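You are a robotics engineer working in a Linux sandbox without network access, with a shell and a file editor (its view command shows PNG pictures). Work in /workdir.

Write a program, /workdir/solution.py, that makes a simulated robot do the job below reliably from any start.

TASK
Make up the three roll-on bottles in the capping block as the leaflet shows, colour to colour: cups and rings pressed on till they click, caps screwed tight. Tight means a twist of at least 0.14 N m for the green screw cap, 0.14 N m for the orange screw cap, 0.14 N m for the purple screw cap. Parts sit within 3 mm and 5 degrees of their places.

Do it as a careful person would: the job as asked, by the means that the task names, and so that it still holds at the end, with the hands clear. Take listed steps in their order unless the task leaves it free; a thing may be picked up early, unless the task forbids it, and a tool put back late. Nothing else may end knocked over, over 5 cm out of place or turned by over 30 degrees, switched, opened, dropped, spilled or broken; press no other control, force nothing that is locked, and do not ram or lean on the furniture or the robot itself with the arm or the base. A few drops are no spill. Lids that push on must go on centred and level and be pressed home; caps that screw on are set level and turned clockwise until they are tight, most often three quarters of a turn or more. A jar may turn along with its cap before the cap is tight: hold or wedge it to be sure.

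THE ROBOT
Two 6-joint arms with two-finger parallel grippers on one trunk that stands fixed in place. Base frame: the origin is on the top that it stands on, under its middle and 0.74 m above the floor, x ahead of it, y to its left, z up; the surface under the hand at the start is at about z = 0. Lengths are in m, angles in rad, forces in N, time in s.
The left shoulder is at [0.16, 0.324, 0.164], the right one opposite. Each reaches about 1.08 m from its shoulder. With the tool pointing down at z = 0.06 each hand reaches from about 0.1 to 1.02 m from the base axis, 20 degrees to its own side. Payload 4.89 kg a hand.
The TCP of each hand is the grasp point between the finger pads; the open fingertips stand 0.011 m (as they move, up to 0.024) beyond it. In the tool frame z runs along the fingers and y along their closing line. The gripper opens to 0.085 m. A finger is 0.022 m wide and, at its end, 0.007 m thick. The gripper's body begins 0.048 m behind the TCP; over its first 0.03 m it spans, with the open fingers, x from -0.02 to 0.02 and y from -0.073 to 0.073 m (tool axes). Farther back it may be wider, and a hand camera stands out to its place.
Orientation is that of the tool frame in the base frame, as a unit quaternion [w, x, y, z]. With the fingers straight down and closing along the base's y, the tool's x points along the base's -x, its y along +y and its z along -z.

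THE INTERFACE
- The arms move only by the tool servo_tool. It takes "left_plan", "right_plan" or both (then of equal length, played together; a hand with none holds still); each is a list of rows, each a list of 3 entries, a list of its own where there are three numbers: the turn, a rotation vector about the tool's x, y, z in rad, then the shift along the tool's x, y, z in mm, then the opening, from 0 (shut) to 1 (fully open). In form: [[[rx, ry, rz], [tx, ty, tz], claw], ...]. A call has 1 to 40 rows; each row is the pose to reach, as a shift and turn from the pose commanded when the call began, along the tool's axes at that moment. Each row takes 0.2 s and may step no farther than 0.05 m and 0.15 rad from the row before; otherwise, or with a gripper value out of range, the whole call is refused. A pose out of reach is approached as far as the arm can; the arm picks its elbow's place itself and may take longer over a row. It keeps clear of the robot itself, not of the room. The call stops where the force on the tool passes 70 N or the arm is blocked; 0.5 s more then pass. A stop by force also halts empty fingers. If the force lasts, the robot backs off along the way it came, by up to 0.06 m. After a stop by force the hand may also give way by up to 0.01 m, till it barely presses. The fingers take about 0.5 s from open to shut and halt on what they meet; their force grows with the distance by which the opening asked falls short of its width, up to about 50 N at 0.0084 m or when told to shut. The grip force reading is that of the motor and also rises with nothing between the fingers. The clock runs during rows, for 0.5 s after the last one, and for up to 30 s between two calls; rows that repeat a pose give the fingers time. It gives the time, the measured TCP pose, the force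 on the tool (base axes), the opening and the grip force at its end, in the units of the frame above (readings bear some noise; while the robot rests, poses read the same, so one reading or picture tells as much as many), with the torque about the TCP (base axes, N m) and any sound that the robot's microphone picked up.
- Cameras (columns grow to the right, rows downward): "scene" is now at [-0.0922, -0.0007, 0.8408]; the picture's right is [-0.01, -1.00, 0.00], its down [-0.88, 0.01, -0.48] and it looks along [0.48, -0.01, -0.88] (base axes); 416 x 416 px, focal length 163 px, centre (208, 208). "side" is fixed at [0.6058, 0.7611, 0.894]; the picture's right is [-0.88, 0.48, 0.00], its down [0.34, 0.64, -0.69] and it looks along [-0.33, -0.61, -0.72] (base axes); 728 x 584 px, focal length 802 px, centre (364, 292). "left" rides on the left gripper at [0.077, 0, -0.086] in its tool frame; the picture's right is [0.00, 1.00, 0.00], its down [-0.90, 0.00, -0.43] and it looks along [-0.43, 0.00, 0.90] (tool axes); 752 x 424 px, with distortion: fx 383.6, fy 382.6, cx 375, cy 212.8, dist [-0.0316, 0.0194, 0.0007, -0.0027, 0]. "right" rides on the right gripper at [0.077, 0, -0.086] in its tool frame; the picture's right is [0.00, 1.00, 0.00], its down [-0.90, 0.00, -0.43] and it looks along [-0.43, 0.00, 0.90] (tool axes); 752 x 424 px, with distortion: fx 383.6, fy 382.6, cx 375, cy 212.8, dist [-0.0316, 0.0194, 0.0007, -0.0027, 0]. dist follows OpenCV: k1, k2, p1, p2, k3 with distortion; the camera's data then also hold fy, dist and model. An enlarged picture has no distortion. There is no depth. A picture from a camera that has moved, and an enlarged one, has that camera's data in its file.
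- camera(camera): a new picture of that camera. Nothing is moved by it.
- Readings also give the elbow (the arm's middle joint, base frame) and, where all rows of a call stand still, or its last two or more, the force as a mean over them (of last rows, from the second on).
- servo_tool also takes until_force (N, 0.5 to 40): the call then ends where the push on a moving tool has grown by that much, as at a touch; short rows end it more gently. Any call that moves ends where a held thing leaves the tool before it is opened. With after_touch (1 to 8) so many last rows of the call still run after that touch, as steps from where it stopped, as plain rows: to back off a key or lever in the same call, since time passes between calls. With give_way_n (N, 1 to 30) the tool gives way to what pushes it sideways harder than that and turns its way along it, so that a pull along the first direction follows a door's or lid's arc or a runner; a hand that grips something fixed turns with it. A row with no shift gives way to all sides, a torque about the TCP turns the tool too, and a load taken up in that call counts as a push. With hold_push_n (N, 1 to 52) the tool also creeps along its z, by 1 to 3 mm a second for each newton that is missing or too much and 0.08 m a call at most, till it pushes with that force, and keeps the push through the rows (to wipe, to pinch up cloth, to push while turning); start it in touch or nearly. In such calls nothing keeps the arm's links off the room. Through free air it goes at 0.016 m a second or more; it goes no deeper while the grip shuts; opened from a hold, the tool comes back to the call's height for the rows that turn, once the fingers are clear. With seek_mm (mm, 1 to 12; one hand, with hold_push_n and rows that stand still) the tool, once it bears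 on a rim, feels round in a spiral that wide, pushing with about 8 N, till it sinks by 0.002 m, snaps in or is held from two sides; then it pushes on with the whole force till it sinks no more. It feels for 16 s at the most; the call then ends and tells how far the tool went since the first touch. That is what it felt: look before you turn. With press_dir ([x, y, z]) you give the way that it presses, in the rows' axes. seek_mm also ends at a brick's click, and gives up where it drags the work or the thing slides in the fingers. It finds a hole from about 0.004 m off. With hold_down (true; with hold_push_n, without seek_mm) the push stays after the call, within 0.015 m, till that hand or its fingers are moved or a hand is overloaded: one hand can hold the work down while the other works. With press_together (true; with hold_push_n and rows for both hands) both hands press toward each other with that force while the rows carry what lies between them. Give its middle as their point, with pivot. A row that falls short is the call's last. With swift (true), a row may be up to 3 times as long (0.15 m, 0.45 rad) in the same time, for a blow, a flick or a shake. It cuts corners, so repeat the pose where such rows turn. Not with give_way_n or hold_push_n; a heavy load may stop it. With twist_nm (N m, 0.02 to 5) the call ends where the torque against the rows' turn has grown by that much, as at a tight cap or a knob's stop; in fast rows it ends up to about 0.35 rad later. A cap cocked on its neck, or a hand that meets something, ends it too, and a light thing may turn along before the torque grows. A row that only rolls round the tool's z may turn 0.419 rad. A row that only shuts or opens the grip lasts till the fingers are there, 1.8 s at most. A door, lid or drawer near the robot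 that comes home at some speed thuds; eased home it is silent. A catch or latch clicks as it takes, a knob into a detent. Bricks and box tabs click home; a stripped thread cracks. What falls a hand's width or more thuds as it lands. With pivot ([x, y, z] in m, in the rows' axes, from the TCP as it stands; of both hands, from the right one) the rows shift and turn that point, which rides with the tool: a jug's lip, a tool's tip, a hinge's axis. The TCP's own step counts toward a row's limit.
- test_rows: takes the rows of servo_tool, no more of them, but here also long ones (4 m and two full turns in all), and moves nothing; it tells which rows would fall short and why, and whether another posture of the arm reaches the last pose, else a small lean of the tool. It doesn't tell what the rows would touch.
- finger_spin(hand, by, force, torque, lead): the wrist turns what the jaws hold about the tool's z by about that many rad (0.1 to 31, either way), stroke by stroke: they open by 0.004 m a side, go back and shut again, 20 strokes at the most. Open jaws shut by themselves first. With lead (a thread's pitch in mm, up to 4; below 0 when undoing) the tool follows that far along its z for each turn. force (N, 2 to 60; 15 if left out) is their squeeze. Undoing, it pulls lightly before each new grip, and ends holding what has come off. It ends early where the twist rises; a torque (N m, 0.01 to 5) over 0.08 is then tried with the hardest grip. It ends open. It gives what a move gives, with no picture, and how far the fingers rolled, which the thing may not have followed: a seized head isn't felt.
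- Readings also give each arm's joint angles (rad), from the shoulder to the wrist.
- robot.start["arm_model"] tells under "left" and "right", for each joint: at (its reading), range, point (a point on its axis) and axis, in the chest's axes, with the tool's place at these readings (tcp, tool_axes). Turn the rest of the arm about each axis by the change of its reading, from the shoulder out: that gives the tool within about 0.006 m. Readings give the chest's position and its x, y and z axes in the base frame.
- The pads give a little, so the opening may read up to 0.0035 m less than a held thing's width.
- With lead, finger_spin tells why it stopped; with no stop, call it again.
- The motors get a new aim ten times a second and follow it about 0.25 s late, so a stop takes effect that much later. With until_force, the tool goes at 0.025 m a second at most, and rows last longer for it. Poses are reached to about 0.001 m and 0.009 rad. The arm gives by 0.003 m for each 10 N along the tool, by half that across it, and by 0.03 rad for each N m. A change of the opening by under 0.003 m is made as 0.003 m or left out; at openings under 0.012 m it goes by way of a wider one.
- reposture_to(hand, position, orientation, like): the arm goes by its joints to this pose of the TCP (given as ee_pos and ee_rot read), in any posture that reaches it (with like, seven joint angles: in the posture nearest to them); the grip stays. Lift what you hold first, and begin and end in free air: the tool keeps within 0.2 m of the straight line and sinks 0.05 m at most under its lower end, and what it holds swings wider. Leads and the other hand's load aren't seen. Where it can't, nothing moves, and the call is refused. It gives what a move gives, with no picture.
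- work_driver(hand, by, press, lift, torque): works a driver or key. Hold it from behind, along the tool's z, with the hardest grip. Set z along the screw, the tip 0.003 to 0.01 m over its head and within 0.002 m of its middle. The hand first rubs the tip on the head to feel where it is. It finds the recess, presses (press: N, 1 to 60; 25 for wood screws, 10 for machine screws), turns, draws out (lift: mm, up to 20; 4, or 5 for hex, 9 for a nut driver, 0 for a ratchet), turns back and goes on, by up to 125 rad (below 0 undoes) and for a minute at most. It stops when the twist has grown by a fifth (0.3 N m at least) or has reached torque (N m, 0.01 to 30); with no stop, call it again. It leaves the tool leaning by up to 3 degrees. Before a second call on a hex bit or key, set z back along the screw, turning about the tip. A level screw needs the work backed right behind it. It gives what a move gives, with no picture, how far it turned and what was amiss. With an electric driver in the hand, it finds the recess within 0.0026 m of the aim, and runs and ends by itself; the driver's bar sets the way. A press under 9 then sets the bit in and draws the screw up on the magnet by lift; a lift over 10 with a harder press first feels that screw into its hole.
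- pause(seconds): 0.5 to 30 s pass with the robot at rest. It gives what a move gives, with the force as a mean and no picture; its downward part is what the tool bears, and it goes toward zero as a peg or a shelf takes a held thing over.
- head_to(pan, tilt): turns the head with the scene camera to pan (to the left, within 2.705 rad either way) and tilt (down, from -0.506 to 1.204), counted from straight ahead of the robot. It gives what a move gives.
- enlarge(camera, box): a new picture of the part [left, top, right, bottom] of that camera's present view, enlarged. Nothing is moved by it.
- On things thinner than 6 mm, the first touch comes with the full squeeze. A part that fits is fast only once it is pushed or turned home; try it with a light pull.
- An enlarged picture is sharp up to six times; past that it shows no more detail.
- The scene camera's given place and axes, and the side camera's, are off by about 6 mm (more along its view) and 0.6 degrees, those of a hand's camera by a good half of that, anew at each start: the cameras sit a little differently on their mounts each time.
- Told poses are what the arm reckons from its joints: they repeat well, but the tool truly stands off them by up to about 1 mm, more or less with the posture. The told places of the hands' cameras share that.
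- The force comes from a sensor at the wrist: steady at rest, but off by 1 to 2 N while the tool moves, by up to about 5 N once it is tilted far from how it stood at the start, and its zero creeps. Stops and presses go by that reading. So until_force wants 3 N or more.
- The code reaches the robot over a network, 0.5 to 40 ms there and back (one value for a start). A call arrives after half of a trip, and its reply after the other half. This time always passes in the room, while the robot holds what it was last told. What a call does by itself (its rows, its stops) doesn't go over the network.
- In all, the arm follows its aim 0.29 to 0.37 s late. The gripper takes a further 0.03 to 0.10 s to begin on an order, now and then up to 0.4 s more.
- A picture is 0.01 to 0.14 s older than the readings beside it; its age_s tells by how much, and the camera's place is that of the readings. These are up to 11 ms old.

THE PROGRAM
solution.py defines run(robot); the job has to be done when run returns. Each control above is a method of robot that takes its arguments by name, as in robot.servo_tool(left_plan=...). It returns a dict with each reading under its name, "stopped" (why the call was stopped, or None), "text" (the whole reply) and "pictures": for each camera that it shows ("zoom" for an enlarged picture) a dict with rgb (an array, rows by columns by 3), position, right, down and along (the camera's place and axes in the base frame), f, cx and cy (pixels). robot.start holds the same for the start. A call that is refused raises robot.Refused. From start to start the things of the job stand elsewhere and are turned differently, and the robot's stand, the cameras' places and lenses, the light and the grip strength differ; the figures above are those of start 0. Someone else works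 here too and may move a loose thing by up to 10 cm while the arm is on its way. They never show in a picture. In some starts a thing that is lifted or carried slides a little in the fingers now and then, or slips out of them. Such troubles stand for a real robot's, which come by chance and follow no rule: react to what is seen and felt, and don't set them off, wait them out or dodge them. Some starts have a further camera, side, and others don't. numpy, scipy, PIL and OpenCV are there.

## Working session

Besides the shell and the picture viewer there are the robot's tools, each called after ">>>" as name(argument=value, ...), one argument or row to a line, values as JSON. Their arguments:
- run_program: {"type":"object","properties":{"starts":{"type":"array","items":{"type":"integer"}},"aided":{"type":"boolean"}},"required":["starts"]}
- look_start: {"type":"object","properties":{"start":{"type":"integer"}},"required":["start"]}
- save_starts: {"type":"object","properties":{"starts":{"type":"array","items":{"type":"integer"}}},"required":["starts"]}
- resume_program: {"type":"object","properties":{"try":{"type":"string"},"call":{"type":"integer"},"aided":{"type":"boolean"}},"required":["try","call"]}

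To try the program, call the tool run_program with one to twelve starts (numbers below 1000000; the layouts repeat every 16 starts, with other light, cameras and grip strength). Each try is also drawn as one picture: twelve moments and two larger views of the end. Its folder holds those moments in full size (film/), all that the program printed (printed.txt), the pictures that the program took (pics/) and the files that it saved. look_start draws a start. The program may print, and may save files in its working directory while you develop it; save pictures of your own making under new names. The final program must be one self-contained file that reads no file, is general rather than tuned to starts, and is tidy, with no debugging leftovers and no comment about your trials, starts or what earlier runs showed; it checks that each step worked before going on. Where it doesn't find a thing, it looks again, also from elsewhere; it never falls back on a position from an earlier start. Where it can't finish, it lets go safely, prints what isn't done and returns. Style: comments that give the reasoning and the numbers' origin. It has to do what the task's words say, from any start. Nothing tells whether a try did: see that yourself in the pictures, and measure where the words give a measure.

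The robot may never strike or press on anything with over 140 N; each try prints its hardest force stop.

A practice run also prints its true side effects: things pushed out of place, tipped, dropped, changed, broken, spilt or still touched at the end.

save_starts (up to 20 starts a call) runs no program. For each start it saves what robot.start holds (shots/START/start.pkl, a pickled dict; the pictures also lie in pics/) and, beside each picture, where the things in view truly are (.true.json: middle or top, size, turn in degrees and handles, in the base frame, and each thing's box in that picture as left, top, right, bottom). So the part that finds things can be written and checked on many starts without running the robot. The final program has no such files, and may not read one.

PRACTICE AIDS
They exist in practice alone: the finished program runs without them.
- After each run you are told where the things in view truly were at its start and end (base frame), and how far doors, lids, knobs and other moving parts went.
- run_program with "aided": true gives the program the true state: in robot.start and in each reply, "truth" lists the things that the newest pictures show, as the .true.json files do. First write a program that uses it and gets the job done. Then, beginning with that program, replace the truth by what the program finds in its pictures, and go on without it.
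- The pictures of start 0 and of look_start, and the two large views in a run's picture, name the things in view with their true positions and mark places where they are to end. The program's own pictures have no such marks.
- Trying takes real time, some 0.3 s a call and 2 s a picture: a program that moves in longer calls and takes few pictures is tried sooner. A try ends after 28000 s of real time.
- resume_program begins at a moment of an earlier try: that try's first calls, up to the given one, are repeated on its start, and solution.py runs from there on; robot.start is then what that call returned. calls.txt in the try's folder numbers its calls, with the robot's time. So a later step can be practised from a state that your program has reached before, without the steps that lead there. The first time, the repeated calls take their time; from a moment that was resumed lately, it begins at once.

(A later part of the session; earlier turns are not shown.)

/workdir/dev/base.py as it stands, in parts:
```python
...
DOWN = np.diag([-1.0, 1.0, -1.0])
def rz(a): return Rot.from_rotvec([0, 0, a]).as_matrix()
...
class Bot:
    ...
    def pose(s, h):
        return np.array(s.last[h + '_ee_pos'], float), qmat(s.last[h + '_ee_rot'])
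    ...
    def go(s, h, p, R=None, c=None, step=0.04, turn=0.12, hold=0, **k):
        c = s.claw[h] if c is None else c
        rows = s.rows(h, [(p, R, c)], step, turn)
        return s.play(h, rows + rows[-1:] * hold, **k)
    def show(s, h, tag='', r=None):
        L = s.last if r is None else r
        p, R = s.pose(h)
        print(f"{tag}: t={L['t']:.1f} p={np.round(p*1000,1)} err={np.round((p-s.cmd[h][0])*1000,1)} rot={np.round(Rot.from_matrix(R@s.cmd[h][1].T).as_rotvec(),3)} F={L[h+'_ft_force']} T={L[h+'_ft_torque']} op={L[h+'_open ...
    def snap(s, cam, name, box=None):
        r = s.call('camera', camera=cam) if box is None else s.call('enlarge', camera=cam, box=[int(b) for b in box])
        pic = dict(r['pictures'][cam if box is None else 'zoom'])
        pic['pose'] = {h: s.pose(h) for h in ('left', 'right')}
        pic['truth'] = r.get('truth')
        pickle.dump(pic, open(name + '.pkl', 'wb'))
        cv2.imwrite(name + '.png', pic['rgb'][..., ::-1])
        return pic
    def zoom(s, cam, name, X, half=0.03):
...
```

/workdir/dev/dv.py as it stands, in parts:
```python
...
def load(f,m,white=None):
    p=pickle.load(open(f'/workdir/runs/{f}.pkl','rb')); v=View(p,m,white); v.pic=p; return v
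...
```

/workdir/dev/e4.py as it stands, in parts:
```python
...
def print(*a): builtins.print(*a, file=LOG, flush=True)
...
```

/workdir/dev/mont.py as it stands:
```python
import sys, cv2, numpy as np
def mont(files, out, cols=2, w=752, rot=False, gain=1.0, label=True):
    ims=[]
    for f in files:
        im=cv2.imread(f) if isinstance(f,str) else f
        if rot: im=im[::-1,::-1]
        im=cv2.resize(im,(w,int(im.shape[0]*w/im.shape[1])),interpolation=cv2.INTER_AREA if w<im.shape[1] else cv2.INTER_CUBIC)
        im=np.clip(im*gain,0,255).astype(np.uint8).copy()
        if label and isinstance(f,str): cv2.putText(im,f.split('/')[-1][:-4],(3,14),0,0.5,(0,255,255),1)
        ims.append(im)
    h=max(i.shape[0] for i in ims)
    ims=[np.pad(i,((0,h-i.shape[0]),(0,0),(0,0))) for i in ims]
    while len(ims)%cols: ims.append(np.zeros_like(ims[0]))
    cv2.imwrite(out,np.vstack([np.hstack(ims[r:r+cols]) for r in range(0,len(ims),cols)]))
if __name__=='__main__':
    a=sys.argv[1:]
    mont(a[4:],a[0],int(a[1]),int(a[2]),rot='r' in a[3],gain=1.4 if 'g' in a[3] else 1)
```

```bash
cd /workdir; cat dev/p1_vision.py
```

```text
"""Makes up three roll-on bottles in the capping block: bottles, cups, balls, rings, caps.

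Everything is found with the two hand cameras, by fitting the parts' known shapes to the
edges in their pictures.  Lengths are in metres unless a name or comment says millimetres.
"""
from collections import namedtuple

import cv2
import numpy as np
from scipy.ndimage import gaussian_filter1d
from scipy.optimize import least_squares
from scipy.spatial.transform import Rotation

MM = 1e-3
DEG = np.pi / 180
UP = np.array([0.0, 0.0, 1.0])
DOWN = np.diag([-1.0, 1.0, -1.0])   # tool axes with the fingers down, closing along the base's y
COLOURS = ("green", "orange", "purple")


# ---------------------------------------------------------------- geometry

def turn(vector):
    return Rotation.from_rotvec(vector).as_matrix()


def rotvec(matrix):
    return Rotation.from_matrix(matrix).as_rotvec()


def yaw(angle):
    return turn([0.0, 0.0, angle])


def unit(vectors):
    return vectors / (np.linalg.norm(vectors, axis=-1, keepdims=True) + 1e-12)


def flat(vector):
    """The length of a vector seen from above."""
    return float(np.hypot(vector[0], vector[1]))


class Pose(namedtuple("Pose", "p R")):
    """A frame: its origin and its axes (columns) in the frame that it is given in."""

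    def out(self, points):
        return points @ self.R.T + self.p

    def into(self, points):
        return (points - self.p) @ self.R

    def __matmul__(self, other):
        return Pose(self.out(other.p), self.R @ other.R)

    def inverse(self):
        return Pose(-self.p @ self.R, self.R.T)

    def shifted(self, by):
        return Pose(self.p + by, self.R)

    def tilt(self):
        return float(np.arccos(np.clip(self.R[2, 2], -1, 1)))

    def heading(self):
        return float(np.arctan2(self.R[1, 0], self.R[0, 0]))


def standing(x, y, z, heading=0.0):
    return Pose(np.array([x, y, z], float), yaw(heading))


def rectangle(half_x, half_y, corner=0.0):
    """Points and tangents round a rectangle with rounded corners, in the plane z = 0."""
    points, tangents = [], []
    for u in np.linspace(-0.85, 0.85, 12):
        for s in (-1, 1):
            points += [[s * half_x, u * (half_y - corner), 0], [u * (half_x - corner), s * half_y, 0]]
            tangents += [[0, s, 0], [-s, 0, 0]]
    for a in (np.arange(16) + 0.5) * np.pi / 8 if corner else ():
        c, s = np.cos(a), np.sin(a)
        points.append([np.sign(c) * (half_x - corner) + corner * c,
                       np.sign(s) * (half_y - corner) + corner * s, 0])
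        tangents.append([-s, c, 0])
    return np.array(points), np.array(tangents, float)


# ---------------------------------------------------------------- the parts' shapes

class Shape:
    """A section swept round the z axis; the origin is the middle of the part's foot.

    The section is a list of (radius, height) in mm, counter-clockwise.  A third entry of 1 makes
    that ring the bottle's flattened oval: a superellipse, with the radius along y.
    """
    GRID = 10                       # cells per mm of the picture of the section that answers `contains`
    FLATTEN, POWER = 33 / 46, 4.0   # the oval's depth over its width, and its exponent

    def __init__(self, section, print_on=None):
        rows = np.array([tuple(row) + (0.0,) * (3 - len(row)) for row in section], float)
        self.print_on = print_on
        self.height = rows[:, 1].max() * MM
        outer = rows[:rows[:, 1].argmax() + 1]
        self.ovals = outer[:, 1] * MM, outer[:, 2]
        self._mesh(rows * [MM, MM, 1])
        self.radius = np.hypot(*self.corners[:, :2].T).max()
        cells = np.zeros((int(rows[:, 1].max() + 3) * self.GRID, int(rows[:, 0].max() + 3) * self.GRID), np.uint8)
        cv2.fillPoly(cells, [np.round((rows[:, :2] + [0, 1]) * self.GRID).astype(np.int32)], 1)
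        # Shrunk by 0.2 mm, so that a line of sight that grazes a face doesn't count as hidden.
        self.cells = cv2.erode(cells, np.ones((5, 5), np.uint8)) > 0

    def _radius(self, x, y, oval):
        power = 2 + oval * (self.POWER - 2)
        return (np.abs(x / (1 + oval * (self.FLATTEN - 1))) ** power + np.abs(y) ** power) ** (1 / power)

    def _mesh(self, rows):
        angles = np.arange(64) * np.pi / 32
        x, y = np.cos(angles), np.sin(angles)
        reach = rows[:, :1] / self._radius(x, y, rows[:, 2:])
        v = np.dstack([reach * x, reach * y, np.broadcast_to(rows[:, 1:2], reach.shape)])
        beside, above = np.roll(v, -1, 1), np.roll(v, -1, 0)
        across = np.roll(beside, -1, 0)
        self.faces = np.stack([v, beside, across, above], 2)
        self.normals = unit(np.cross(across - v, above - beside))
        self.corners = v.reshape(-1, 3)
        # Two faces that meet at more than 33 degrees are lit differently enough to show an edge.
        self.creases = (self.normals * np.roll(self.normals, 1, 0)).sum(2) < np.cos(33 * DEG)

    def contains(self, points):
        radius = self._radius(points[..., 0], points[..., 1], np.interp(points[..., 2], *self.ovals))
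        i = np.clip(np.round((points[..., 2] / MM + 1) * self.GRID), 0, self.cells.shape[0] - 1)
        j = np.clip(np.round(radius / MM * self.GRID), 0, self.cells.shape[1] - 1)
        return self.cells[i.astype(int), j.astype(int)]

    def facing(self, eye):
        return (self.normals * (eye - self.faces.mean(2))).sum(2) > 0

    def lines(self, eye):
        """Points and tangents of the outlines and creases that face an eye in the part's frame."""
        front = self.facing(eye)
        v, beside, above = self.faces[:, :, 0], self.faces[:, :, 1], self.faces[:, :, 3]
        below = np.roll(front, 1, 0)
        ring = ((front != below) | (self.creases & front)) & (np.linalg.norm(beside - v, axis=2) > 0.1 * MM)
        points, tangents = [(v + beside)[ring] / 2], [(beside - v)[ring]]
        side = (front != np.roll(front, 1, 1)) & self.normals.any(2)
        for a, b in zip(v[side], above[side]):
            count = int(round(np.linalg.norm(b - a) / (1.5 * MM)))
            points.append(a + np.outer((np.arange(count) + 0.5) / max(count, 1), b - a))
            tangents.append(np.tile(b - a, (count, 1)))
        if self.print_on is not None:
            points.append(self.print_on[0])
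            tangents.append(self.print_on[1])
        return np.vstack(points), unit(np.vstack(tangents))


def bottle_label(half_width=17.6, low=9.2, high=53.5):
    """The edges of the white label, which lies round the bottle's -x side."""
    def wrap(points):
        y = points[:, 1]
        x = -23.1 * Shape.FLATTEN * (1 - np.abs(y / 23.1) ** Shape.POWER) ** (1 / Shape.POWER)
        return np.c_[x, y, points[:, 0] + (low + high) / 2] * MM

    points, tangents = rectangle((high - low) / 2, half_width)
    return wrap(points), unit(wrap(points + 0.1 * tangents) - wrap(points))


# Sections measured on enlarged side views and close-ups of the parts.
SHAPES = {
    "bottle": Shape([(0, 0, 1), (21, 0, 1), (22.2, 1.5, 1), (23, 4, 1), (23, 56, 1), (22, 62.5, 1), (20, 65.5, 1),
                     (14, 66), (14, 80), (11.5, 80), (11.5, 67), (0, 67)], bottle_label()),
    "cup": Shape([(4, 0), (10.3, 0), (11.15, 1), (11.15, 9), (14.3, 9), (14.3, 15), (12.6, 15), (12.6, 19.3),
                  (11.9, 20), (10.6, 20), (10.6, 15), (4, 9)]),
    "ball": Shape([(10 * np.sin(a), 10 - 10 * np.cos(a)) for a in np.linspace(0, np.pi, 21)]),
    "ring": Shape([(12.9, 0), (14.5, 0), (14.5, 8.6), (11.4, 11.1), (8.7, 11.1), (12.9, 5.5)]),
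    "cap": Shape([(15.2, 0), (18, 0), (18, 35.2), (17.2, 38.7), (15.8, 40.4), (14, 41.7), (7, 43.6), (0, 44),
                  (0, 42), (15.2, 36)]),
}


def tip_depth(opening):
    """How far the fingertips stand beyond the TCP: they swing on links 57 mm long."""
    return -0.0325 + np.sqrt(0.05715 ** 2 - (0.5 * opening - 0.0056) ** 2)


class Fingers:
    """The pads and their links, in the tool's frame, as something that hides what lies behind it."""
    radius, height = 0.09, 0.0

    def __init__(self, opening):
        self.half, self.tip = opening / 2, tip_depth(opening)

    def contains(self, points):
        x, y, back = np.abs(points[..., 0]), np.abs(points[..., 1]) - self.half, self.tip - points[..., 2]
        pad = (x < 0.012) & (y > -0.0006) & (y < 0.0085) & (back > -0.001)
        link = (x < 0.012) & (y > 0) & (y < 0.015) & (back > 0.005)
        knuckle = (x < 0.021) & (y > -0.001) & (y < 0.045) & (back > 0.033)
        return pad | link | knuckle


def hidden(points, eye, solids):
    """Which points an eye can't see for the solids, a list of (shape, pose)."""
    result = np.zeros(len(points), bool)
    ways = unit(eye - points)
    for shape, pose in solids:
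        middle, reach = pose.out(UP * shape.height / 2), np.hypot(shape.radius, shape.height / 2)
        along = ((middle - points) * ways).sum(1)
        near = np.linalg.norm(points + along[:, None] * ways - middle, axis=1) < reach
        steps = np.clip(along[near, None] + np.linspace(-reach, reach, 90), 0.3 * MM, None)
        result[near] |= shape.contains(pose.into(points[near, None] + steps[..., None] * ways[near, None])).any(1)
    return result


# ---------------------------------------------------------------- pictures

def sample(image, pixels):
    grid = pixels.astype(np.float32).reshape(len(pixels), -1, 2)
    values = cv2.remap(image, grid[..., 0], grid[..., 1], cv2.INTER_LINEAR, borderMode=cv2.BORDER_REPLICATE)
    return values.reshape(pixels.shape[:-1] + image.shape[2:])


def white_of(rgb):
    """The colour of the light: that of the brightest pale things in view (bench, block, labels)."""
    pixels = cv2.blur(rgb.astype(np.float32), (3, 3))[::4, ::4].reshape(-1, 3)
    pale = pixels[(pixels.min(1) > 0.55 * pixels.max(1)) & (pixels.max(1) < 250)]
    white = np.median(pale[pale.sum(1) >= np.percentile(pale.sum(1), 80)], 0)
    return white / white.mean()


class View:
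    """A picture with its camera.  `mount` is how far the camera truly sits from its told place."""

    def __init__(self, picture, mount, white=None):
        self.rgb = picture["rgb"].astype(np.float32)
        self.size = np.array(self.rgb.shape[1::-1])
        axes = np.array([picture["right"], picture["down"], picture["along"]]).T
        self.told = Pose(np.array(picture["position"], float), turn(rotvec(axes)))
        self.f = np.array([picture["f"], picture.get("fy", picture["f"])])
        self.centre = np.array([picture["cx"], picture["cy"]]) - 0.5    # told from the first pixel's corner
        self.dist = np.array(picture.get("dist", np.zeros(5)), float)
        self.remount(mount)
        self.white = white_of(self.rgb) if white is None else white
        self.balanced = cv2.GaussianBlur(self.rgb, (0, 0), 1.0) / self.white.astype(np.float32)
        self.tints = {}

    def remount(self, mount):
        self.camera = self.told @ Pose(mount[:3], turn(mount[3:6]))
        self.eye = self.camera.p

    def project(self, points):
        q = self.camera.into(points)
        x, y = q[..., 0] / q[..., 2], q[..., 1] / q[..., 2]
        k1, k2, p1, p2, k3 = self.dist
        r2 = x * x + y * y
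        grow = 1 + r2 * (k1 + r2 * (k2 + r2 * k3))
        bent = [x * grow + 2 * p1 * x * y + p2 * (r2 + 2 * x * x), y * grow + p1 * (r2 + 2 * y * y) + 2 * p2 * x * y]
        return np.stack(bent, -1) * self.f + self.centre

    def rays(self, pixels):
        plain = cv2.undistortPoints(((pixels - self.centre) / self.f).reshape(-1, 1, 2), np.eye(3), self.dist)[:, 0]
        return unit(np.c_[plain, np.ones(len(plain))] @ self.camera.R.T)

    def on_level(self, pixels, z):
        rays = self.rays(pixels)
        return self.eye + rays * (z - self.eye[2]) / rays[:, 2:]

    def within(self, pixels, margin=4):
        return ((pixels > margin) & (pixels < self.size - 1 - margin)).all(-1)

    def scale(self, point):
        """Pixels per metre at a point."""
        return self.f[0] / self.camera.into(point)[2]

    def tint(self, colour):
        """About 1 on plastic of that colour, lit or shaded, and 0 on everything grey or otherwise coloured."""
        if colour not in self.tints:
            r, g, b = np.moveaxis(self.balanced, -1, 0)
            top = self.balanced.max(-1) + 6     # the 6 keeps the grain of black things from counting as colour
            raw = {"green": lambda: (g - np.maximum(r, b)) / 0.4,
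                   "purple": lambda: np.minimum(b - g, 3 * (r - g)) / 0.5,
                   "orange": lambda: np.minimum(r - b, 2 * (r - g)) / 0.8}[colour]() / top
            self.tints[colour] = np.clip((raw - 0.2) / 0.5, 0, 1).astype(np.float32)
        return self.tints[colour]

    def normals(self, points, tangents):
        pixels = self.project(points)
        along = unit(self.project(points + 0.1 * MM * tangents) - pixels)
        return pixels, along, np.c_[along[:, 1], -along[:, 0]]

    def edges(self, points, tangents, reach):
        """For each point of a line: the best edge within `reach` pixels, the line's normal and a weight."""
        pixels, along, normal = self.normals(points, tangents)
        steps = np.arange(-int(2 * reach) - 7, int(2 * reach) + 8) / 2
        strip = pixels[:, None] + steps[:, None] * normal[:, None]
        profile = np.mean([sample(self.rgb, strip + k * along[:, None]) for k in np.arange(-2, 3)], 0)
        slope = 2 * np.linalg.norm(gaussian_filter1d(profile, 1.8, axis=1, order=1), axis=2)[:, 5:-5]
        steps = steps[6:-6]
        middle = slope[:, 1:-1]
        score = middle * (middle >= slope[:, :-2]) * (middle > slope[:, 2:]) * np.exp(-0.5 * (steps / reach) ** 2)
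        rows, best = np.arange(len(score)), score.argmax(1)
        a, b, c = (slope[rows, best + k] for k in range(3))
        found = (score.max(1) > 0) & self.within(pixels)
        offset = np.where(found, steps[best] + 0.25 * (a - c) / np.minimum(a - 2 * b + c, -1e-6), 0)
        # Grain makes slopes of up to 2 levels a pixel; from 6 on an edge is certain.
        return pixels + offset[:, None] * normal, normal, found * np.clip((b - 2) / 4, 0, 1)

    def paint(self, shape, pose):
        """The pixels that a shape covers."""
        mask = np.zeros(self.rgb.shape[:2], np.uint8)
        faces = shape.faces[shape.facing(pose.into(self.eye))]
        for face in np.round(self.project(pose.out(faces)) * 16).astype(np.int32):
            cv2.fillConvexPoly(mask, face, 1, shift=4)
        return mask > 0


def visible_lines(view, shape, pose, others=()):
    points, tangents = shape.lines(pose.into(view.eye))
    placed = pose.out(points)
    seen = ~hidden(placed, view.eye, [(shape, pose), *others]) & view.within(view.project(placed))
    return points[seen], tangents[seen]


def moved(pose, pivot, axes, change):
    """A pose shifted along, and turned about, the given axes through a point of the part."""
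    R = turn(axes @ change[3:]) @ pose.R
    return Pose(pose.out(pivot) + axes @ change[:3] - R @ pivot, R)


Fit = namedtuple("Fit", "pose agree")


def fit(view, shape, pose, slack, others=(), axes=np.eye(3), start=np.zeros(6), reach=1.5 * MM):
    """Lays a shape's lines on the picture's edges.

    `slack` is how far (three shifts, three turns along `axes`) the part is expected to be from
    `pose`.  Gives the pose and the share of the lines that have an edge within a pixel.
    """
    pivot, slack = UP * shape.height / 2, np.maximum(slack, 1e-7)
    x, agree = start / slack, 0.0
    first = max(reach * view.scale(pose.out(pivot)), 2.5)
    for pixels in (*np.geomspace(first, 2.0, 4), 1.5):
        now = moved(pose, pivot, axes, x * slack)
        points, tangents = visible_lines(view, shape, now, others)
        if len(points) < 12:
            return Fit(now, 0.0)
        edge, normal, weight = view.edges(now.out(points), tangents @ now.R.T, pixels)

        def misses(x):
            return ((view.project(moved(pose, pivot, axes, x * slack).out(points)) - edge) * normal).sum(1)

        miss = misses(x)
        jacobian = np.stack([(misses(x + 0.01 * e) - miss) / 0.01 for e in np.eye(6)], 1)
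        step = np.zeros(6)
        for width in np.geomspace(pixels, pixels / 3, 5):
            # Neighbouring points err together, so all of them count as some 25 of 0.3 pixels each.
            w = weight / (1 + ((miss + jacobian @ step) / width) ** 2) ** 2 * 25 / len(points) / 0.3 ** 2
            step = -np.linalg.solve(jacobian.T @ (w[:, None] * jacobian) + np.eye(6), jacobian.T @ (w * miss) + x)
        x = x + step
        agree = float(np.mean(weight * (np.abs(miss + jacobian @ step) < 1.0)))
    return Fit(moved(pose, pivot, axes, x * slack), agree)
```

```bash
cd /workdir; cat dev/base.py; cat dev/dv.py; cat dev/vis0.py; cat dev/t3.py
```

```text
import time, pickle
import numpy as np, cv2
from scipy.spatial.transform import Rotation as Rot

DOWN = np.diag([-1.0, 1.0, -1.0])
def rz(a): return Rot.from_rotvec([0, 0, a]).as_matrix()
def ry(a): return Rot.from_rotvec([0, a, 0]).as_matrix()
def rx(a): return Rot.from_rotvec([a, 0, 0]).as_matrix()
def qmat(q): return Rot.from_quat([q[1], q[2], q[3], q[0]]).as_matrix()

class Bot:
    def __init__(s, robot):
        s.r = robot; s.last = robot.start; s.claw = {'left': 1.0, 'right': 1.0}; s.n = 0
        s.cmd = {h: s.pose(h) for h in ('left', 'right')}
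    def pose(s, h):
        return np.array(s.last[h + '_ee_pos'], float), qmat(s.last[h + '_ee_rot'])
    def sync(s, h): s.cmd[h] = s.pose(h)
    def call(s, name, **k):
        t = time.time()
        r = getattr(s.r, name)(**k)
        if 'left_ee_pos' in r: s.last = r
        s.dt = time.time() - t
        return r
    def rows(s, h, way, step=0.04, turn=0.12):
        p0, R0 = s.cmd[h]; p, R = p0, R0; out = []
        for (q, Q, c) in way:
            q = np.array(q, float); Q = R if Q is None else Q
            w = Rot.from_matrix(R.T @ Q).as_rotvec()
            n = max(1, int(np.ceil(max(np.linalg.norm(q - p) / step, np.linalg.norm(w) / turn))))
            for i in range(1, n + 1):
                pi = p + (q - p) * i / n; Ri = R @ Rot.from_rotvec(w * i / n).as_matrix()
                out.append((pi, Ri, c))
            p, R = q, Q
        return out
    def play(s, h, poses, **k):
        r = None
        for i in range(0, len(poses), 40):
            part = poses[i:i + 40]; p0, R0 = s.cmd[h]
            plan = [[Rot.from_matrix(R0.T @ R).as_rotvec().tolist(), (R0.T @ (p - p0) * 1000).tolist(), float(c)] for p, R, c in part]
            r = s.call('servo_tool', **{h + '_plan': plan}, **k)
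            s.cmd[h] = part[-1][:2]; s.claw[h] = part[-1][2]
            if r['stopped']:
                s.sync(h); break
        return r
    def go(s, h, p, R=None, c=None, step=0.04, turn=0.12, hold=0, **k):
        c = s.claw[h] if c is None else c
        rows = s.rows(h, [(p, R, c)], step, turn)
        return s.play(h, rows + rows[-1:] * hold, **k)
    def show(s, h, tag='', r=None):
        L = s.last if r is None else r
        p, R = s.pose(h)
        print(f"{tag}: t={L['t']:.1f} p={np.round(p*1000,1)} err={np.round((p-s.cmd[h][0])*1000,1)} rot={np.round(Rot.from_matrix(R@s.cmd[h][1].T).as_rotvec(),3)} F={L[h+'_ft_force']} T={L[h+'_ft_torque']} op={L[h+'_opening']} g={L[h+'_grasp_force']} stop={L['stopped']} dt={s.dt:.1f}")
    def snap(s, cam, name, box=None):
        r = s.call('camera', camera=cam) if box is None else s.call('enlarge', camera=cam, box=[int(b) for b in box])
        pic = dict(r['pictures'][cam if box is None else 'zoom'])
        pic['pose'] = {h: s.pose(h) for h in ('left', 'right')}
        pic['truth'] = r.get('truth')
        pickle.dump(pic, open(name + '.pkl', 'wb'))
        cv2.imwrite(name + '.png', pic['rgb'][..., ::-1])
        return pic
    def zoom(s, cam, name, X, half=0.03):
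        c = s.r.start['pictures'][cam]
        pos = c['position']; Rc = np.array([c['right'], c['down'], c['along']])
        if cam in ('left', 'right'):
            p0 = np.array(s.r.start[cam + '_ee_pos']); R0 = qmat(s.r.start[cam + '_ee_rot']); p, R = s.pose(cam)
            pos = p + R @ R0.T @ (pos - p0); Rc = Rc @ R0 @ R.T
        q = Rc @ (np.array(X) - pos); u = c['cx'] + c['f'] * q[0] / q[2]; v = c['cy'] + c['f'] * q[1] / q[2]
        H, W = c['rgb'].shape[:2]; w = max(half * c['f'] / q[2], H / 12)
        return s.snap(cam, name, [max(0, u - w), max(0, v - w), min(W, u + w), min(H, v + w)])
    def truth(s, name):
        return [t for t in s.last['truth'] if t['name'] == name]
import os; os.environ['OPENBLAS_NUM_THREADS']='1'
import pickle,sys,time; sys.path.insert(0,'/workdir/dev')
from p1_vision import *
from mont import mont
np.set_printoptions(suppress=True,precision=2,linewidth=200)
def mnt(*a): return np.r_[np.array(a[:3])*MM,np.array(a[3:])*DEG]
M={(0,'left'):mnt(-0.79,0.28,-1.51,-0.1,0.19,0.28),(0,'right'):mnt(-2.2,-0.59,3.19,0,0.1,0.2),(3,'left'):mnt(-0.36,-1.05,0.52,-0.09,-0.13,-0.27),(3,'right'):mnt(0.54,-2.94,-2.36,-0.1,0.31,-0.31),(6,'left'):mnt(0.78,0.32,1.78,0.16,-0.39,-0.29),(6,'right'):mnt(-1.58,-0.34,7.37,-0.18,0.36,0.54)}
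def load(f,m,white=None):
    p=pickle.load(open(f'/workdir/runs/{f}.pkl','rb')); v=View(p,m,white); v.pic=p; return v
def overlay(v,items,size=480,gain=1.6,box=None):
    U=[v.project(pose.out(visible_lines(v,sh,pose,oth)[0])) for sh,pose,oth in items]
    A=np.vstack(U); c=(A.min(0)+A.max(0))/2; h=(A.max(0)-A.min(0)).max()*0.62; s=size/2/h
    im=cv2.warpAffine(np.clip((v.rgb/255)**0.75*255*gain/1.3,0,255).astype(np.uint8),np.array([[s,0,size/2-s*c[0]],[0,s,size/2-s*c[1]]]),(size,size),flags=cv2.INTER_CUBIC)[...,::-1].copy()
    for u in (A-c)*s+size/2: cv2.circle(im,tuple(np.round(u*8).astype(int)),8,(0,255,255),-1,shift=3)
    return im
import numpy as np, cv2
from scipy.spatial.transform import Rotation as Rot
from scipy.optimize import least_squares
MM=1e-3
def turn(v): return Rot.from_rotvec(v).as_matrix()
def rz(a): return turn([0,0,a])
class View:
    def __init__(s,pic,mount=np.zeros(6)):
        s.rgb=pic['rgb'].astype(np.float32); s.pic=pic
        s.told=np.array(pic['position'],float), Rot.from_matrix(np.array([pic['right'],pic['down'],pic['along']]).T).as_matrix()
        s.K=np.array([[pic['f'],0,pic['cx']-.5],[0,pic.get('fy',pic['f']),pic['cy']-.5],[0,0,1]])
        s.dist=np.array(pic.get('dist',np.zeros(5)),float); s.set(mount)
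        im=cv2.GaussianBlur(s.rgb,(0,0),1.0)
        px=im[::4,::4].reshape(-1,3); hi=px.max(1); pale=px[(px.min(1)>0.55*hi)&(hi<250)]
        l=pale.sum(1); w=np.median(pale[l>=np.percentile(l,75)],0)
        s.bal=im*(w.mean()/w); s.white=w.mean()
    def set(s,m):
        s.p=s.told[0]+s.told[1]@m[:3]; s.R=s.told[1]@turn(m[3:6])
    def project(s,X):
        q=(np.asarray(X)-s.p)@s.R; x,y=q[...,0]/q[...,2],q[...,1]/q[...,2]
        k1,k2,p1,p2,k3=s.dist; r2=x*x+y*y; g=1+r2*(k1+r2*(k2+r2*k3))
        x,y=x*g+2*p1*x*y+p2*(r2+2*x*x), y*g+p1*(r2+2*y*y)+2*p2*x*y
        return np.stack([s.K[0,2]+s.K[0,0]*x,s.K[1,2]+s.K[1,1]*y],-1)
    def rays(s,uv):
        n=cv2.undistortPoints(np.asarray(uv,float).reshape(-1,1,2),s.K,s.dist)[:,0]
        return np.c_[n,np.ones(len(n))]@s.R.T
    def on_plane(s,uv,z):
        d=s.rays(uv); return s.p+d*((z-s.p[2])/d[:,2:])
    def tint(s,c):
        r,g,b=np.moveaxis(s.bal,-1,0); top=s.bal.max(-1)+6
        if c=='green': return (g-np.maximum(r,b))/top/0.4
        if c=='purple': return np.minimum(b-g,3*(r-g))/top/0.5
        return np.minimum(r-b,2*(r-g))/top/0.8
def sample(img,uv):
    uv=uv.astype(np.float32); sh=uv.shape[:-1]; uv=uv.reshape(sh[0],-1,2)
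    return cv2.remap(img,uv[...,0],uv[...,1],cv2.INTER_LINEAR,borderMode=cv2.BORDER_REPLICATE).reshape(sh+img.shape[2:])
def edges(v,X,T,reach,sig=0.9):
    uv=v.project(X); t=v.project(X+T*1e-4)-uv; t/=np.linalg.norm(t,axis=1,keepdims=True)+1e-12; n=np.c_[t[:,1],-t[:,0]]
    k=np.arange(-2*reach-6,2*reach+7)/2
    P=sample(v.rgb,uv[:,None,None]+k[None,:,None,None]*n[:,None,None]+np.array([-1.5,-.5,.5,1.5])[None,None,:,None]*t[:,None,None]).mean(2)
    from scipy.ndimage import gaussian_filter1d
    G=np.linalg.norm(gaussian_filter1d(P,2*sig,axis=1,order=1),axis=2)*2
    G=G[:,5:-5]; k=k[5:-5]
    pk=(G[:,1:-1]>=G[:,:-2])&(G[:,1:-1]>G[:,2:])
    sc=G[:,1:-1]*pk*np.exp(-.5*(k[1:-1]/reach)**2)
    i=sc.argmax(1)+1; a=np.arange(len(i)); g0,g1,g2=G[a,i-1],G[a,i],G[a,i+1]
    off=k[i]+.25*(g0-g2)/np.minimum(g0-2*g1+g2,-1e-6)
    H,W=v.rgb.shape[:2]
    ok=(sc.max(1)>0)&(uv[:,0]>5)&(uv[:,0]<W-6)&(uv[:,1]>5)&(uv[:,1]<H-6)
    return uv+np.where(ok,off,0)[:,None]*n,n,g1*ok
def rrect(a,b,r,n=12):
    """outline of a rounded rectangle with half sizes a (x), b (y)"""
    P=[];T=[]
    for k,(sx,sy) in enumerate(((1,1),(-1,1),(-1,-1),(1,-1))):
        if r>0:
            for th in (np.arange(4)+.5)/4*np.pi/2+k*np.pi/2:
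                P.append([sx*(a-r)+r*np.cos(th),sy*(b-r)+r*np.sin(th),0]);T.append([-np.sin(th),np.cos(th),0])
    for s in (-1,1):
        for u in np.linspace(-.85,.85,n):
            P+= [[s*a,u*(b-r),0],[u*(a-r),s*b,0]]; T+=[[0,s,0],[-s,0,0]]
    return np.array(P),np.array(T,float)
import pickle,sys; sys.path.insert(0,'dev')
from vis0 import *
COL=('green','orange','purple')
def model(g):
    # g: label x, half x, half y, pitch, pocket x, half x, half y, r
    P=[];T=[];K=[]
    for j in (1,0,-1):
        p,t=rrect(g[1],g[2],0); P.append(p+[g[0],j*g[3],0.036]);T.append(t);K+=[0]*len(p)
        p,t=rrect(g[5],g[6],g[7]); P.append(p+[g[4],j*g[3],0.036]);T.append(t);K+=[1]*len(p)
    return np.vstack(P),np.vstack(T),np.array(K)
g0=np.array([-36,10,30,78,0,17.5,24,7])*MM
for s in (0,3,6):
  for h in ('left','right'):
    V=[View(pickle.load(open(f'runs/005_start{s}/cal_{h}_{i}.pkl','rb'))) for i in range(7)]
    obs=[]
    for v in V:
        for j,c in zip((1,0,-1),COL):
            m=cv2.morphologyEx((v.tint(c)>.45).astype(np.uint8),cv2.MORPH_CLOSE,np.ones((5,5)))
            for k in cv2.findContours(m,cv2.RETR_EXTERNAL,cv2.CHAIN_APPROX_NONE)[0]:
                if len(k)<40: continue
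                X=v.on_plane(k[:,0],0.036)[:,:2]; (cx,cy),wh,_=cv2.minAreaRect((X*1000).astype(np.float32))
                if abs(max(wh)-60)<6 and abs(min(wh)-20)<4 and abs(cx-309)<15: obs.append((v,j,v.project([cx*MM,cy*MM,0.036])))
    def place(P,x): return P@rz(x[8]).T+[x[6],x[7],0]
    def f(x):
        for v in V: v.set(x)
        return np.r_[np.concatenate([v.project(place(np.array([g0[0],j*g0[3],.036]),x))-uv for v,j,uv in obs]),x[:3]/.004*.5,x[3:6]/.008*.5]
    x=least_squares(f,np.r_[np.zeros(6),.345,-.05,0],x_scale=1e-3).x
    x=np.r_[x,g0[[0,1,2,3,5,6,7]]]
    def G(x): return np.r_[x[9:13],0,x[13:16]]
    for reach in (6,4,3,2,2):
        for v in V: v.set(x)
        P,T,K=model(G(x)); E=[edges(v,place(P,x),T@rz(x[8]).T,reach) for v in V]
        def f(x):
            P=place(model(G(x))[0],x); r=[]
            for v,(e,n,g) in zip(V,E):
                v.set(x); r.append(((v.project(P)-e)*n).sum(1)*(g>3))
            return np.r_[np.concatenate(r),x[:3]/.004,x[3:6]/.008]
        o=least_squares(f,x,x_scale=1e-3,loss='cauchy',f_scale=.3); x=o.x
    print(s,h,len(obs),'mount',np.round(x[:3]*1000,2),np.round(np.degrees(x[3:6]),2),'block',np.round(x[6:8]*1000,2),np.round(np.degrees(x[8]),2),'geo',np.round(x[9:]*1000,2))
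    r=o.fun[:-6].reshape(7,-1); print('     per view med|r|',[round(float(np.median(np.abs(q[q!=0]))),2) for q in r])

    if 1:
        P=place(model(G(x))[0],x); out=[]
        for v,(e,n,g) in zip(V,E):
            def f1(d):
                v.set(x); return ((v.project((P-[x[6],x[7],0])@rz(d[3]).T+[x[6],x[7],0]+d[:3])-e)*n).sum(1)*(g>3)
            o=least_squares(f1,np.zeros(4),x_scale=1e-3,loss='cauchy',f_scale=.3); q=o.fun
            out.append(f"{np.round(o.x[:3]*1000,2)} {np.median(np.abs(q[q!=0])):.2f}")
        print('     ',*out)
        K0=V[0].K.copy()
        def f2(y):
            for v in V: v.K=K0+[[y[0]*380,0,y[2]*380],[0,y[1]*380,y[3]*380],[0,0,0]]
            return f(y[4:])
        o=least_squares(f2,np.r_[np.zeros(4),x],x_scale=1e-3,loss='cauchy',f_scale=.3); r=o.fun[:-6].reshape(7,-1)
        print('      intr',np.round(o.x[:4]*380,2),np.round(o.x[4:7]*1000,2),[round(float(np.median(np.abs(q[q!=0]))),2) for q in r])
```

View /workdir/start0/pics/000_side.png

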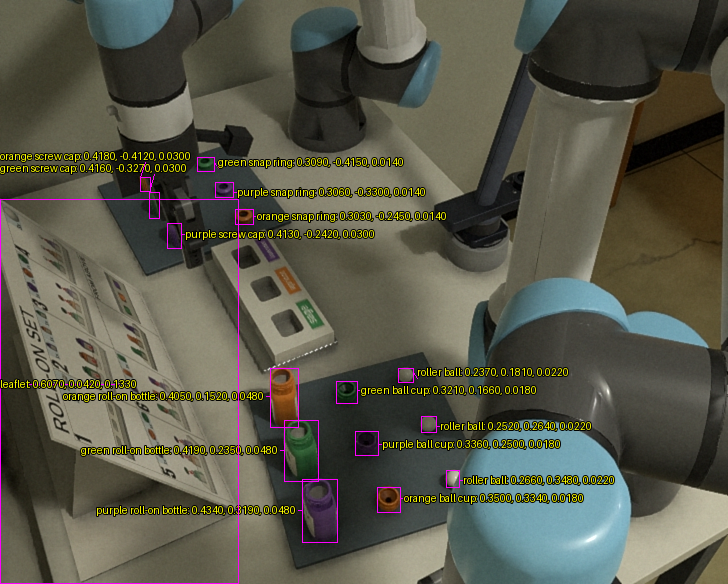

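```bash
cd /workdir; ls view shots/0 shots/0/pics; cat dev/e2.py | head -80; python3 - <<'E'
import json,glob
for f in sorted(glob.glob('shots/0/pics/*true.json'))[:1]:
    d=json.load(open(f))
    print(f); 
    for t in (d if isinstance(d,list) else d.get('things',d)): print(t)
E
```

```text
shots/0:
pics
start.pkl

shots/0/pics:
000_left.json
000_left.png
000_left.true.json
000_right.json
000_right.png
000_right.true.json
000_scene.json
000_scene.png
000_scene.true.json
000_side.json
000_side.png
000_side.true.json

view:
a.png
b.png
left0.png
left1.png
right0.png
right1.png
scene0.png
scene1.png
side0.png
side1.png
def run(robot):
    b = Bot(robot)
    T = {t['name']: t for t in robot.start['truth']}
    b.go('right', [0.22, -0.12, 0.2], DOWN)
    b.go('right', [0.22, -0.12, 0.04], DOWN)
    for op in (85, 60, 46, 36, 29, 20, 10, 0):
        b.go('right', [0.22, -0.12, 0.032], DOWN, op / 85, hold=3)
        b.show('right', f'free {op}')
        b.snap('right', f'fing{op}')
        r = b.go('right', [0.22, -0.12, 0.0], DOWN, step=0.001, until_force=4)
        b.show('right', f'touch {op}')
        if op == 85: print(r['text'][:300], '...', r['text'][-300:])
    b.go('right', [0.22, -0.12, 0.2], DOWN, 1)
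    R = rz(np.pi / 2) @ ry(-1.0) @ DOWN
    b.go('right', [0.35, -0.13, 0.2], R); b.show('right', 'tilt'); print(b.last['right_joint angles'], b.last['right_elbow'])
    b.go('right', [0.35, -0.13, 0.14], R); b.show('right', 'tilt')
    b.snap('right', 'view')
    b.snap('side', 'side')
    b.go('left', [0.336, 0.25, 0.2], DOWN, 0.6)
    for name, z in (('purple ball cup', 0.039), ('green roll-on bottle', 0.075)):
        c = T[name]['centre']; nm = name.split()[-1]
        RR = DOWN if nm == 'cup' else rz(np.radians(T[name]['yaw'] + 90)) @ DOWN
        b.go('left', [c[0], c[1], 0.15], RR, 0.6 if nm == 'cup' else 0.75)
        b.go('left', [c[0], c[1], z], RR, step=0.02); b.show('left', 'at')
        b.snap('left', nm + '_at')
        b.go('left', [c[0], c[1], z], RR, 0.026 / 0.085 if nm == 'cup' else 0.041 / 0.085, hold=3); b.show('left', 'grip')
        b.go('left', [c[0], c[1], 0.2], RR); b.show('left', 'lift')
        b.snap('left', nm + '_held')
        b.zoom('left', nm + '_heldz', b.pose('left')[0] - [0, 0, 0.02], 0.025 if nm == 'cup' else 0.05)
        b.go('left', [0.35, 0.025, 0.2], DOWN)
        b.go('left', [0.35, 0.025, 0.16], rz(-np.pi / 2) @ DOWN); b.show('left', 'show')
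        b.zoom('right', nm + '_side', [0.35, 0.025, 0.14], 0.025 if nm == 'cup' else 0.06)
        print(b.snap('right', nm + '_sidew')['truth'])
        b.go('left', [0.35, 0.025, 0.2], DOWN)
        b.go('left', [c[0], c[1], 0.2], RR)
        b.go('left', [c[0], c[1], z + 0.001], RR)
        b.go('left', [c[0], c[1], z + 0.001], RR, 0.75, hold=2)
        b.go('left', [c[0], c[1], 0.2], RR)
shots/0/pics/000_left.true.json
{'name': 'green roll-on bottle', 'centre': [0.419, 0.235, 0.048], 'size': [0.046, 0.033, 0.08], 'yaw': -92.0, 'tilt': 0, 'foot_top_z': [0.008, 0.088]}
{'name': 'roller ball', 'centre': [0.266, 0.348, 0.022], 'size': [0.02, 0.02, 0.02], 'yaw': 170.0, 'tilt': 0, 'foot_top_z': [0.012, 0.032]}
{'name': 'orange roll-on bottle', 'centre': [0.405, 0.152, 0.048], 'size': [0.046, 0.033, 0.08], 'yaw': -111.0, 'tilt': 0, 'foot_top_z': [0.008, 0.088]}
{'name': 'roller ball', 'centre': [0.252, 0.264, 0.022], 'size': [0.02, 0.02, 0.02], 'yaw': 170.0, 'tilt': 0, 'foot_top_z': [0.012, 0.032]}
{'name': 'purple roll-on bottle', 'centre': [0.434, 0.319, 0.048], 'size': [0.046, 0.033, 0.08], 'yaw': -96.0, 'tilt': 0, 'foot_top_z': [0.008, 0.088], 'box': [-16, 80, 60, 131]}
{'name': 'roller ball', 'centre': [0.237, 0.181, 0.022], 'size': [0.02, 0.02, 0.02], 'yaw': 170.0, 'tilt': 0, 'foot_top_z': [0.012, 0.032]}
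{'name': 'green ball cup', 'centre': [0.321, 0.166, 0.018], 'size': [0.029, 0.029, 0.02], 'yaw': -100.0, 'tilt': 0, 'foot_top_z': [0.008, 0.028]}
{'name': 'green snap ring', 'centre': [0.309, -0.415, 0.014], 'size': [0.029, 0.029, 0.011], 'yaw': -88.0, 'tilt': 0, 'foot_top_z': [0.008, 0.019]}
{'name': 'green screw cap', 'centre': [0.416, -0.327, 0.03], 'size': [0.036, 0.036, 0.044], 'yaw': -88.0, 'tilt': 0, 'foot_top_z': [0.008, 0.052]}
{'name': 'orange ball cup', 'centre': [0.35, 0.334, 0.018], 'size': [0.029, 0.029, 0.02], 'yaw': -100.0, 'tilt': 0, 'foot_top_z': [0.008, 0.028], 'box': [-17, -5, 25, 15]}
{'name': 'orange snap ring', 'centre': [0.303, -0.245, 0.014], 'size': [0.029, 0.029, 0.011], 'yaw': -88.0, 'tilt': 0, 'foot_top_z': [0.008, 0.019]}
{'name': 'orange screw cap', 'centre': [0.418, -0.412, 0.03], 'size': [0.036, 0.036, 0.044], 'yaw': -88.0, 'tilt': 0, 'foot_top_z': [0.008, 0.052]}
{'name': 'purple ball cup', 'centre': [0.336, 0.25, 0.018], 'size': [0.029, 0.029, 0.02], 'yaw': -100.0, 'tilt': 0, 'foot_top_z': [0.008, 0.028]}
{'name': 'purple snap ring', 'centre': [0.306, -0.33, 0.014], 'size': [0.029, 0.029, 0.011], 'yaw': -88.0, 'tilt': 0, 'foot_top_z': [0.008, 0.019]}
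{'name': 'purple screw cap', 'centre': [0.413, -0.242, 0.03], 'size': [0.036, 0.036, 0.044], 'yaw': -88.0, 'tilt': 0, 'foot_top_z': [0.008, 0.052]}
{'name': 'leaflet', 'centre': [0.607, 0.042, 0.133], 'size': [0.42, 0.193, 0.265], 'yaw': -91.0, 'tilt': 0, 'foot_top_z': [0.0, 0.265], 'box': [-16, 178, 70, 320]}
```

```bash
cd /workdir; cat > dev/e5.py <<'E'
import builtins
LOG=open('log.txt','w')
def print(*a): builtins.print(*a,file=LOG,flush=True)
def tell(b,h,tag,r):
    b.show(h,tag)
    t=r['text']; 
    ex={k:v for k,v in r.items() if not k.startswith(('left_','right_','chest','head')) and k not in ('text','pictures','truth','t','stopped')}
    print('    ',ex,'|',' / '.join(l for l in t.split('\n') if not l.startswith(('left_','right_','chest','head','t:','left joints','right joints')))[:400])
def where(b,cam,name,tag):
    p=b.snap(cam,tag)
    for t in p['truth']:
        if name in t['name']: print('   truth',t['name'],t['centre'],t['yaw'],t['tilt'],t['foot_top_z'])
def run(robot):
    b = Bot(robot)
    T = {t['name']: t for t in robot.start['truth']}
    P=np.array([0.345,-0.128,0]); up=np.array([0,0,1.0]); h='left'
    b.go('right',[0.33,-0.33,0.25],DOWN)
    # bottle
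    t=T['purple roll-on bottle']; c=np.array(t['centre']); c[2]=0; R=rz(np.radians(t['yaw']+90))@DOWN
    b.go(h,c+0.15*up,R,0.75); b.go(h,c+0.075*up,R,step=0.02); b.go(h,c+0.075*up,R,0.041/0.085,hold=3); b.show(h,'grip')
    b.go(h,c+0.2*up,R); b.go(h,P+0.2*up,DOWN); b.go(h,P+0.115*up,DOWN,hold=2); b.show(h,'over')
    b.zoom(h,'bottle_over',P+0.04*up,0.05)
    r=b.go(h,P+0.06*up,DOWN,step=0.005,until_force=5); tell(b,h,'bottle in',r)
    where(b,h,'purple roll','bottle_in')
    b.go(h,b.cmd[h][0],DOWN,0.75,hold=2); b.go(h,P+0.2*up,DOWN); where(b,h,'purple roll','bottle_left')
    # cup
    c=np.array(T['purple ball cup']['centre']); c[2]=0
    b.go(h,c+0.2*up,DOWN,0.55); b.go(h,c+0.041*up,DOWN,step=0.02); b.go(h,c+0.041*up,DOWN,0.0255/0.085,hold=3); b.show(h,'grip')
    b.go(h,c+0.2*up,DOWN); b.go(h,P+0.2*up,DOWN); b.go(h,P+0.15*up,DOWN,hold=2); b.zoom(h,'cup_over',P+0.1*up,0.035)
    b.go(h,P+0.125*up,DOWN,hold=2); b.show(h,'over')
    r=b.go(h,P+0.09*up,DOWN,step=0.002,until_force=4); tell(b,h,'cup touch',r)
    where(b,h,'purple ball','cup_touch')
    p=b.cmd[h][0].copy()
    for i in range(14):
        r=b.go(h,p-0.001*(i+1)*up,DOWN,hold=1); tell(b,h,f'cup push {i}',r)
        if abs(b.last[h+'_ft_force'][2])>35: break
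    where(b,h,'purple ball','cup_pushed')
    b.go(h,b.pose(h)[0],DOWN,hold=1); b.go(h,b.cmd[h][0],DOWN,0.55,hold=2); b.go(h,P+0.2*up,DOWN); where(b,h,'purple ball','cup_left')
E
cat dev/base.py dev/e5.py > solution.py
```

```text
(no output)
```

>>> run_program(
  starts=[0],
  aided=true,
)

```text
start 0: the program ran to its end; ended at 53 s after 42 calls; force stops 0; side effects: none; picture: runs/007_start0/film.png
truly, at the start (base frame, m): green roll-on bottle middle [0.419, 0.235, 0.048], turned -92.0 degrees; roller ball middle [0.266, 0.348, 0.022], turned 170.0 degrees; orange roll-on bottle middle [0.405, 0.152, 0.048], turned -111.0 degrees; roller ball middle [0.252, 0.264, 0.022], turned 170.0 degrees; purple roll-on bottle middle [0.434, 0.319, 0.048], turned -96.0 degrees; roller ball middle [0.237, 0.181, 0.022], turned 170.0 degrees; green ball cup middle [0.321, 0.166, 0.018], turned -100.0 degrees; green snap ring middle [0.309, -0.415, 0.014], turned -88.0 degrees; green screw cap middle [0.416, -0.327, 0.03], turned -88.0 degrees; orange ball cup middle [0.35, 0.334, 0.018], turned -100.0 degrees; orange snap ring middle [0.303, -0.245, 0.014], turned -88.0 degrees; orange screw cap middle [0.418, -0.412, 0.03], turned -88.0 degrees; purple ball cup middle [0.336, 0.25, 0.018], turned -100.0 degrees; purple snap ring middle [0.306, -0.33, 0.014], turned -88.0 degrees; purple screw cap middle [0.413, -0.242, 0.03], turned -88.0 degrees; leaflet middle [0.607, 0.042, 0.133], turned -91.0 degrees
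truly, at the end (base frame, m): green roll-on bottle middle [0.419, 0.235, 0.048], turned -92.0 degrees; roller ball middle [0.266, 0.348, 0.022], turned 170.0 degrees; orange roll-on bottle middle [0.405, 0.152, 0.048], turned -111.0 degrees; roller ball middle [0.252, 0.264, 0.022], turned 170.0 degrees; purple roll-on bottle middle [0.345, -0.128, 0.054], turned -90.0 degrees; roller ball middle [0.237, 0.181, 0.022], turned 170.0 degrees; green ball cup middle [0.321, 0.166, 0.018], turned -100.0 degrees; green snap ring middle [0.309, -0.415, 0.014], turned -88.0 degrees; green screw cap middle [0.416, -0.327, 0.03], turned -88.0 degrees; orange ball cup middle [0.35, 0.334, 0.018], turned -100.0 degrees; orange snap ring middle [0.303, -0.245, 0.014], turned -88.0 degrees; orange screw cap middle [0.418, -0.412, 0.03], turned -88.0 degrees; purple ball cup middle [0.345, -0.128, 0.096], turned -101.0 degrees; purple snap ring middle [0.306, -0.33, 0.014], turned -88.0 degrees; purple screw cap middle [0.413, -0.242, 0.03], turned -88.0 degrees; capping block middle [0.345, -0.05, 0.018], turned -90.0 degrees
```

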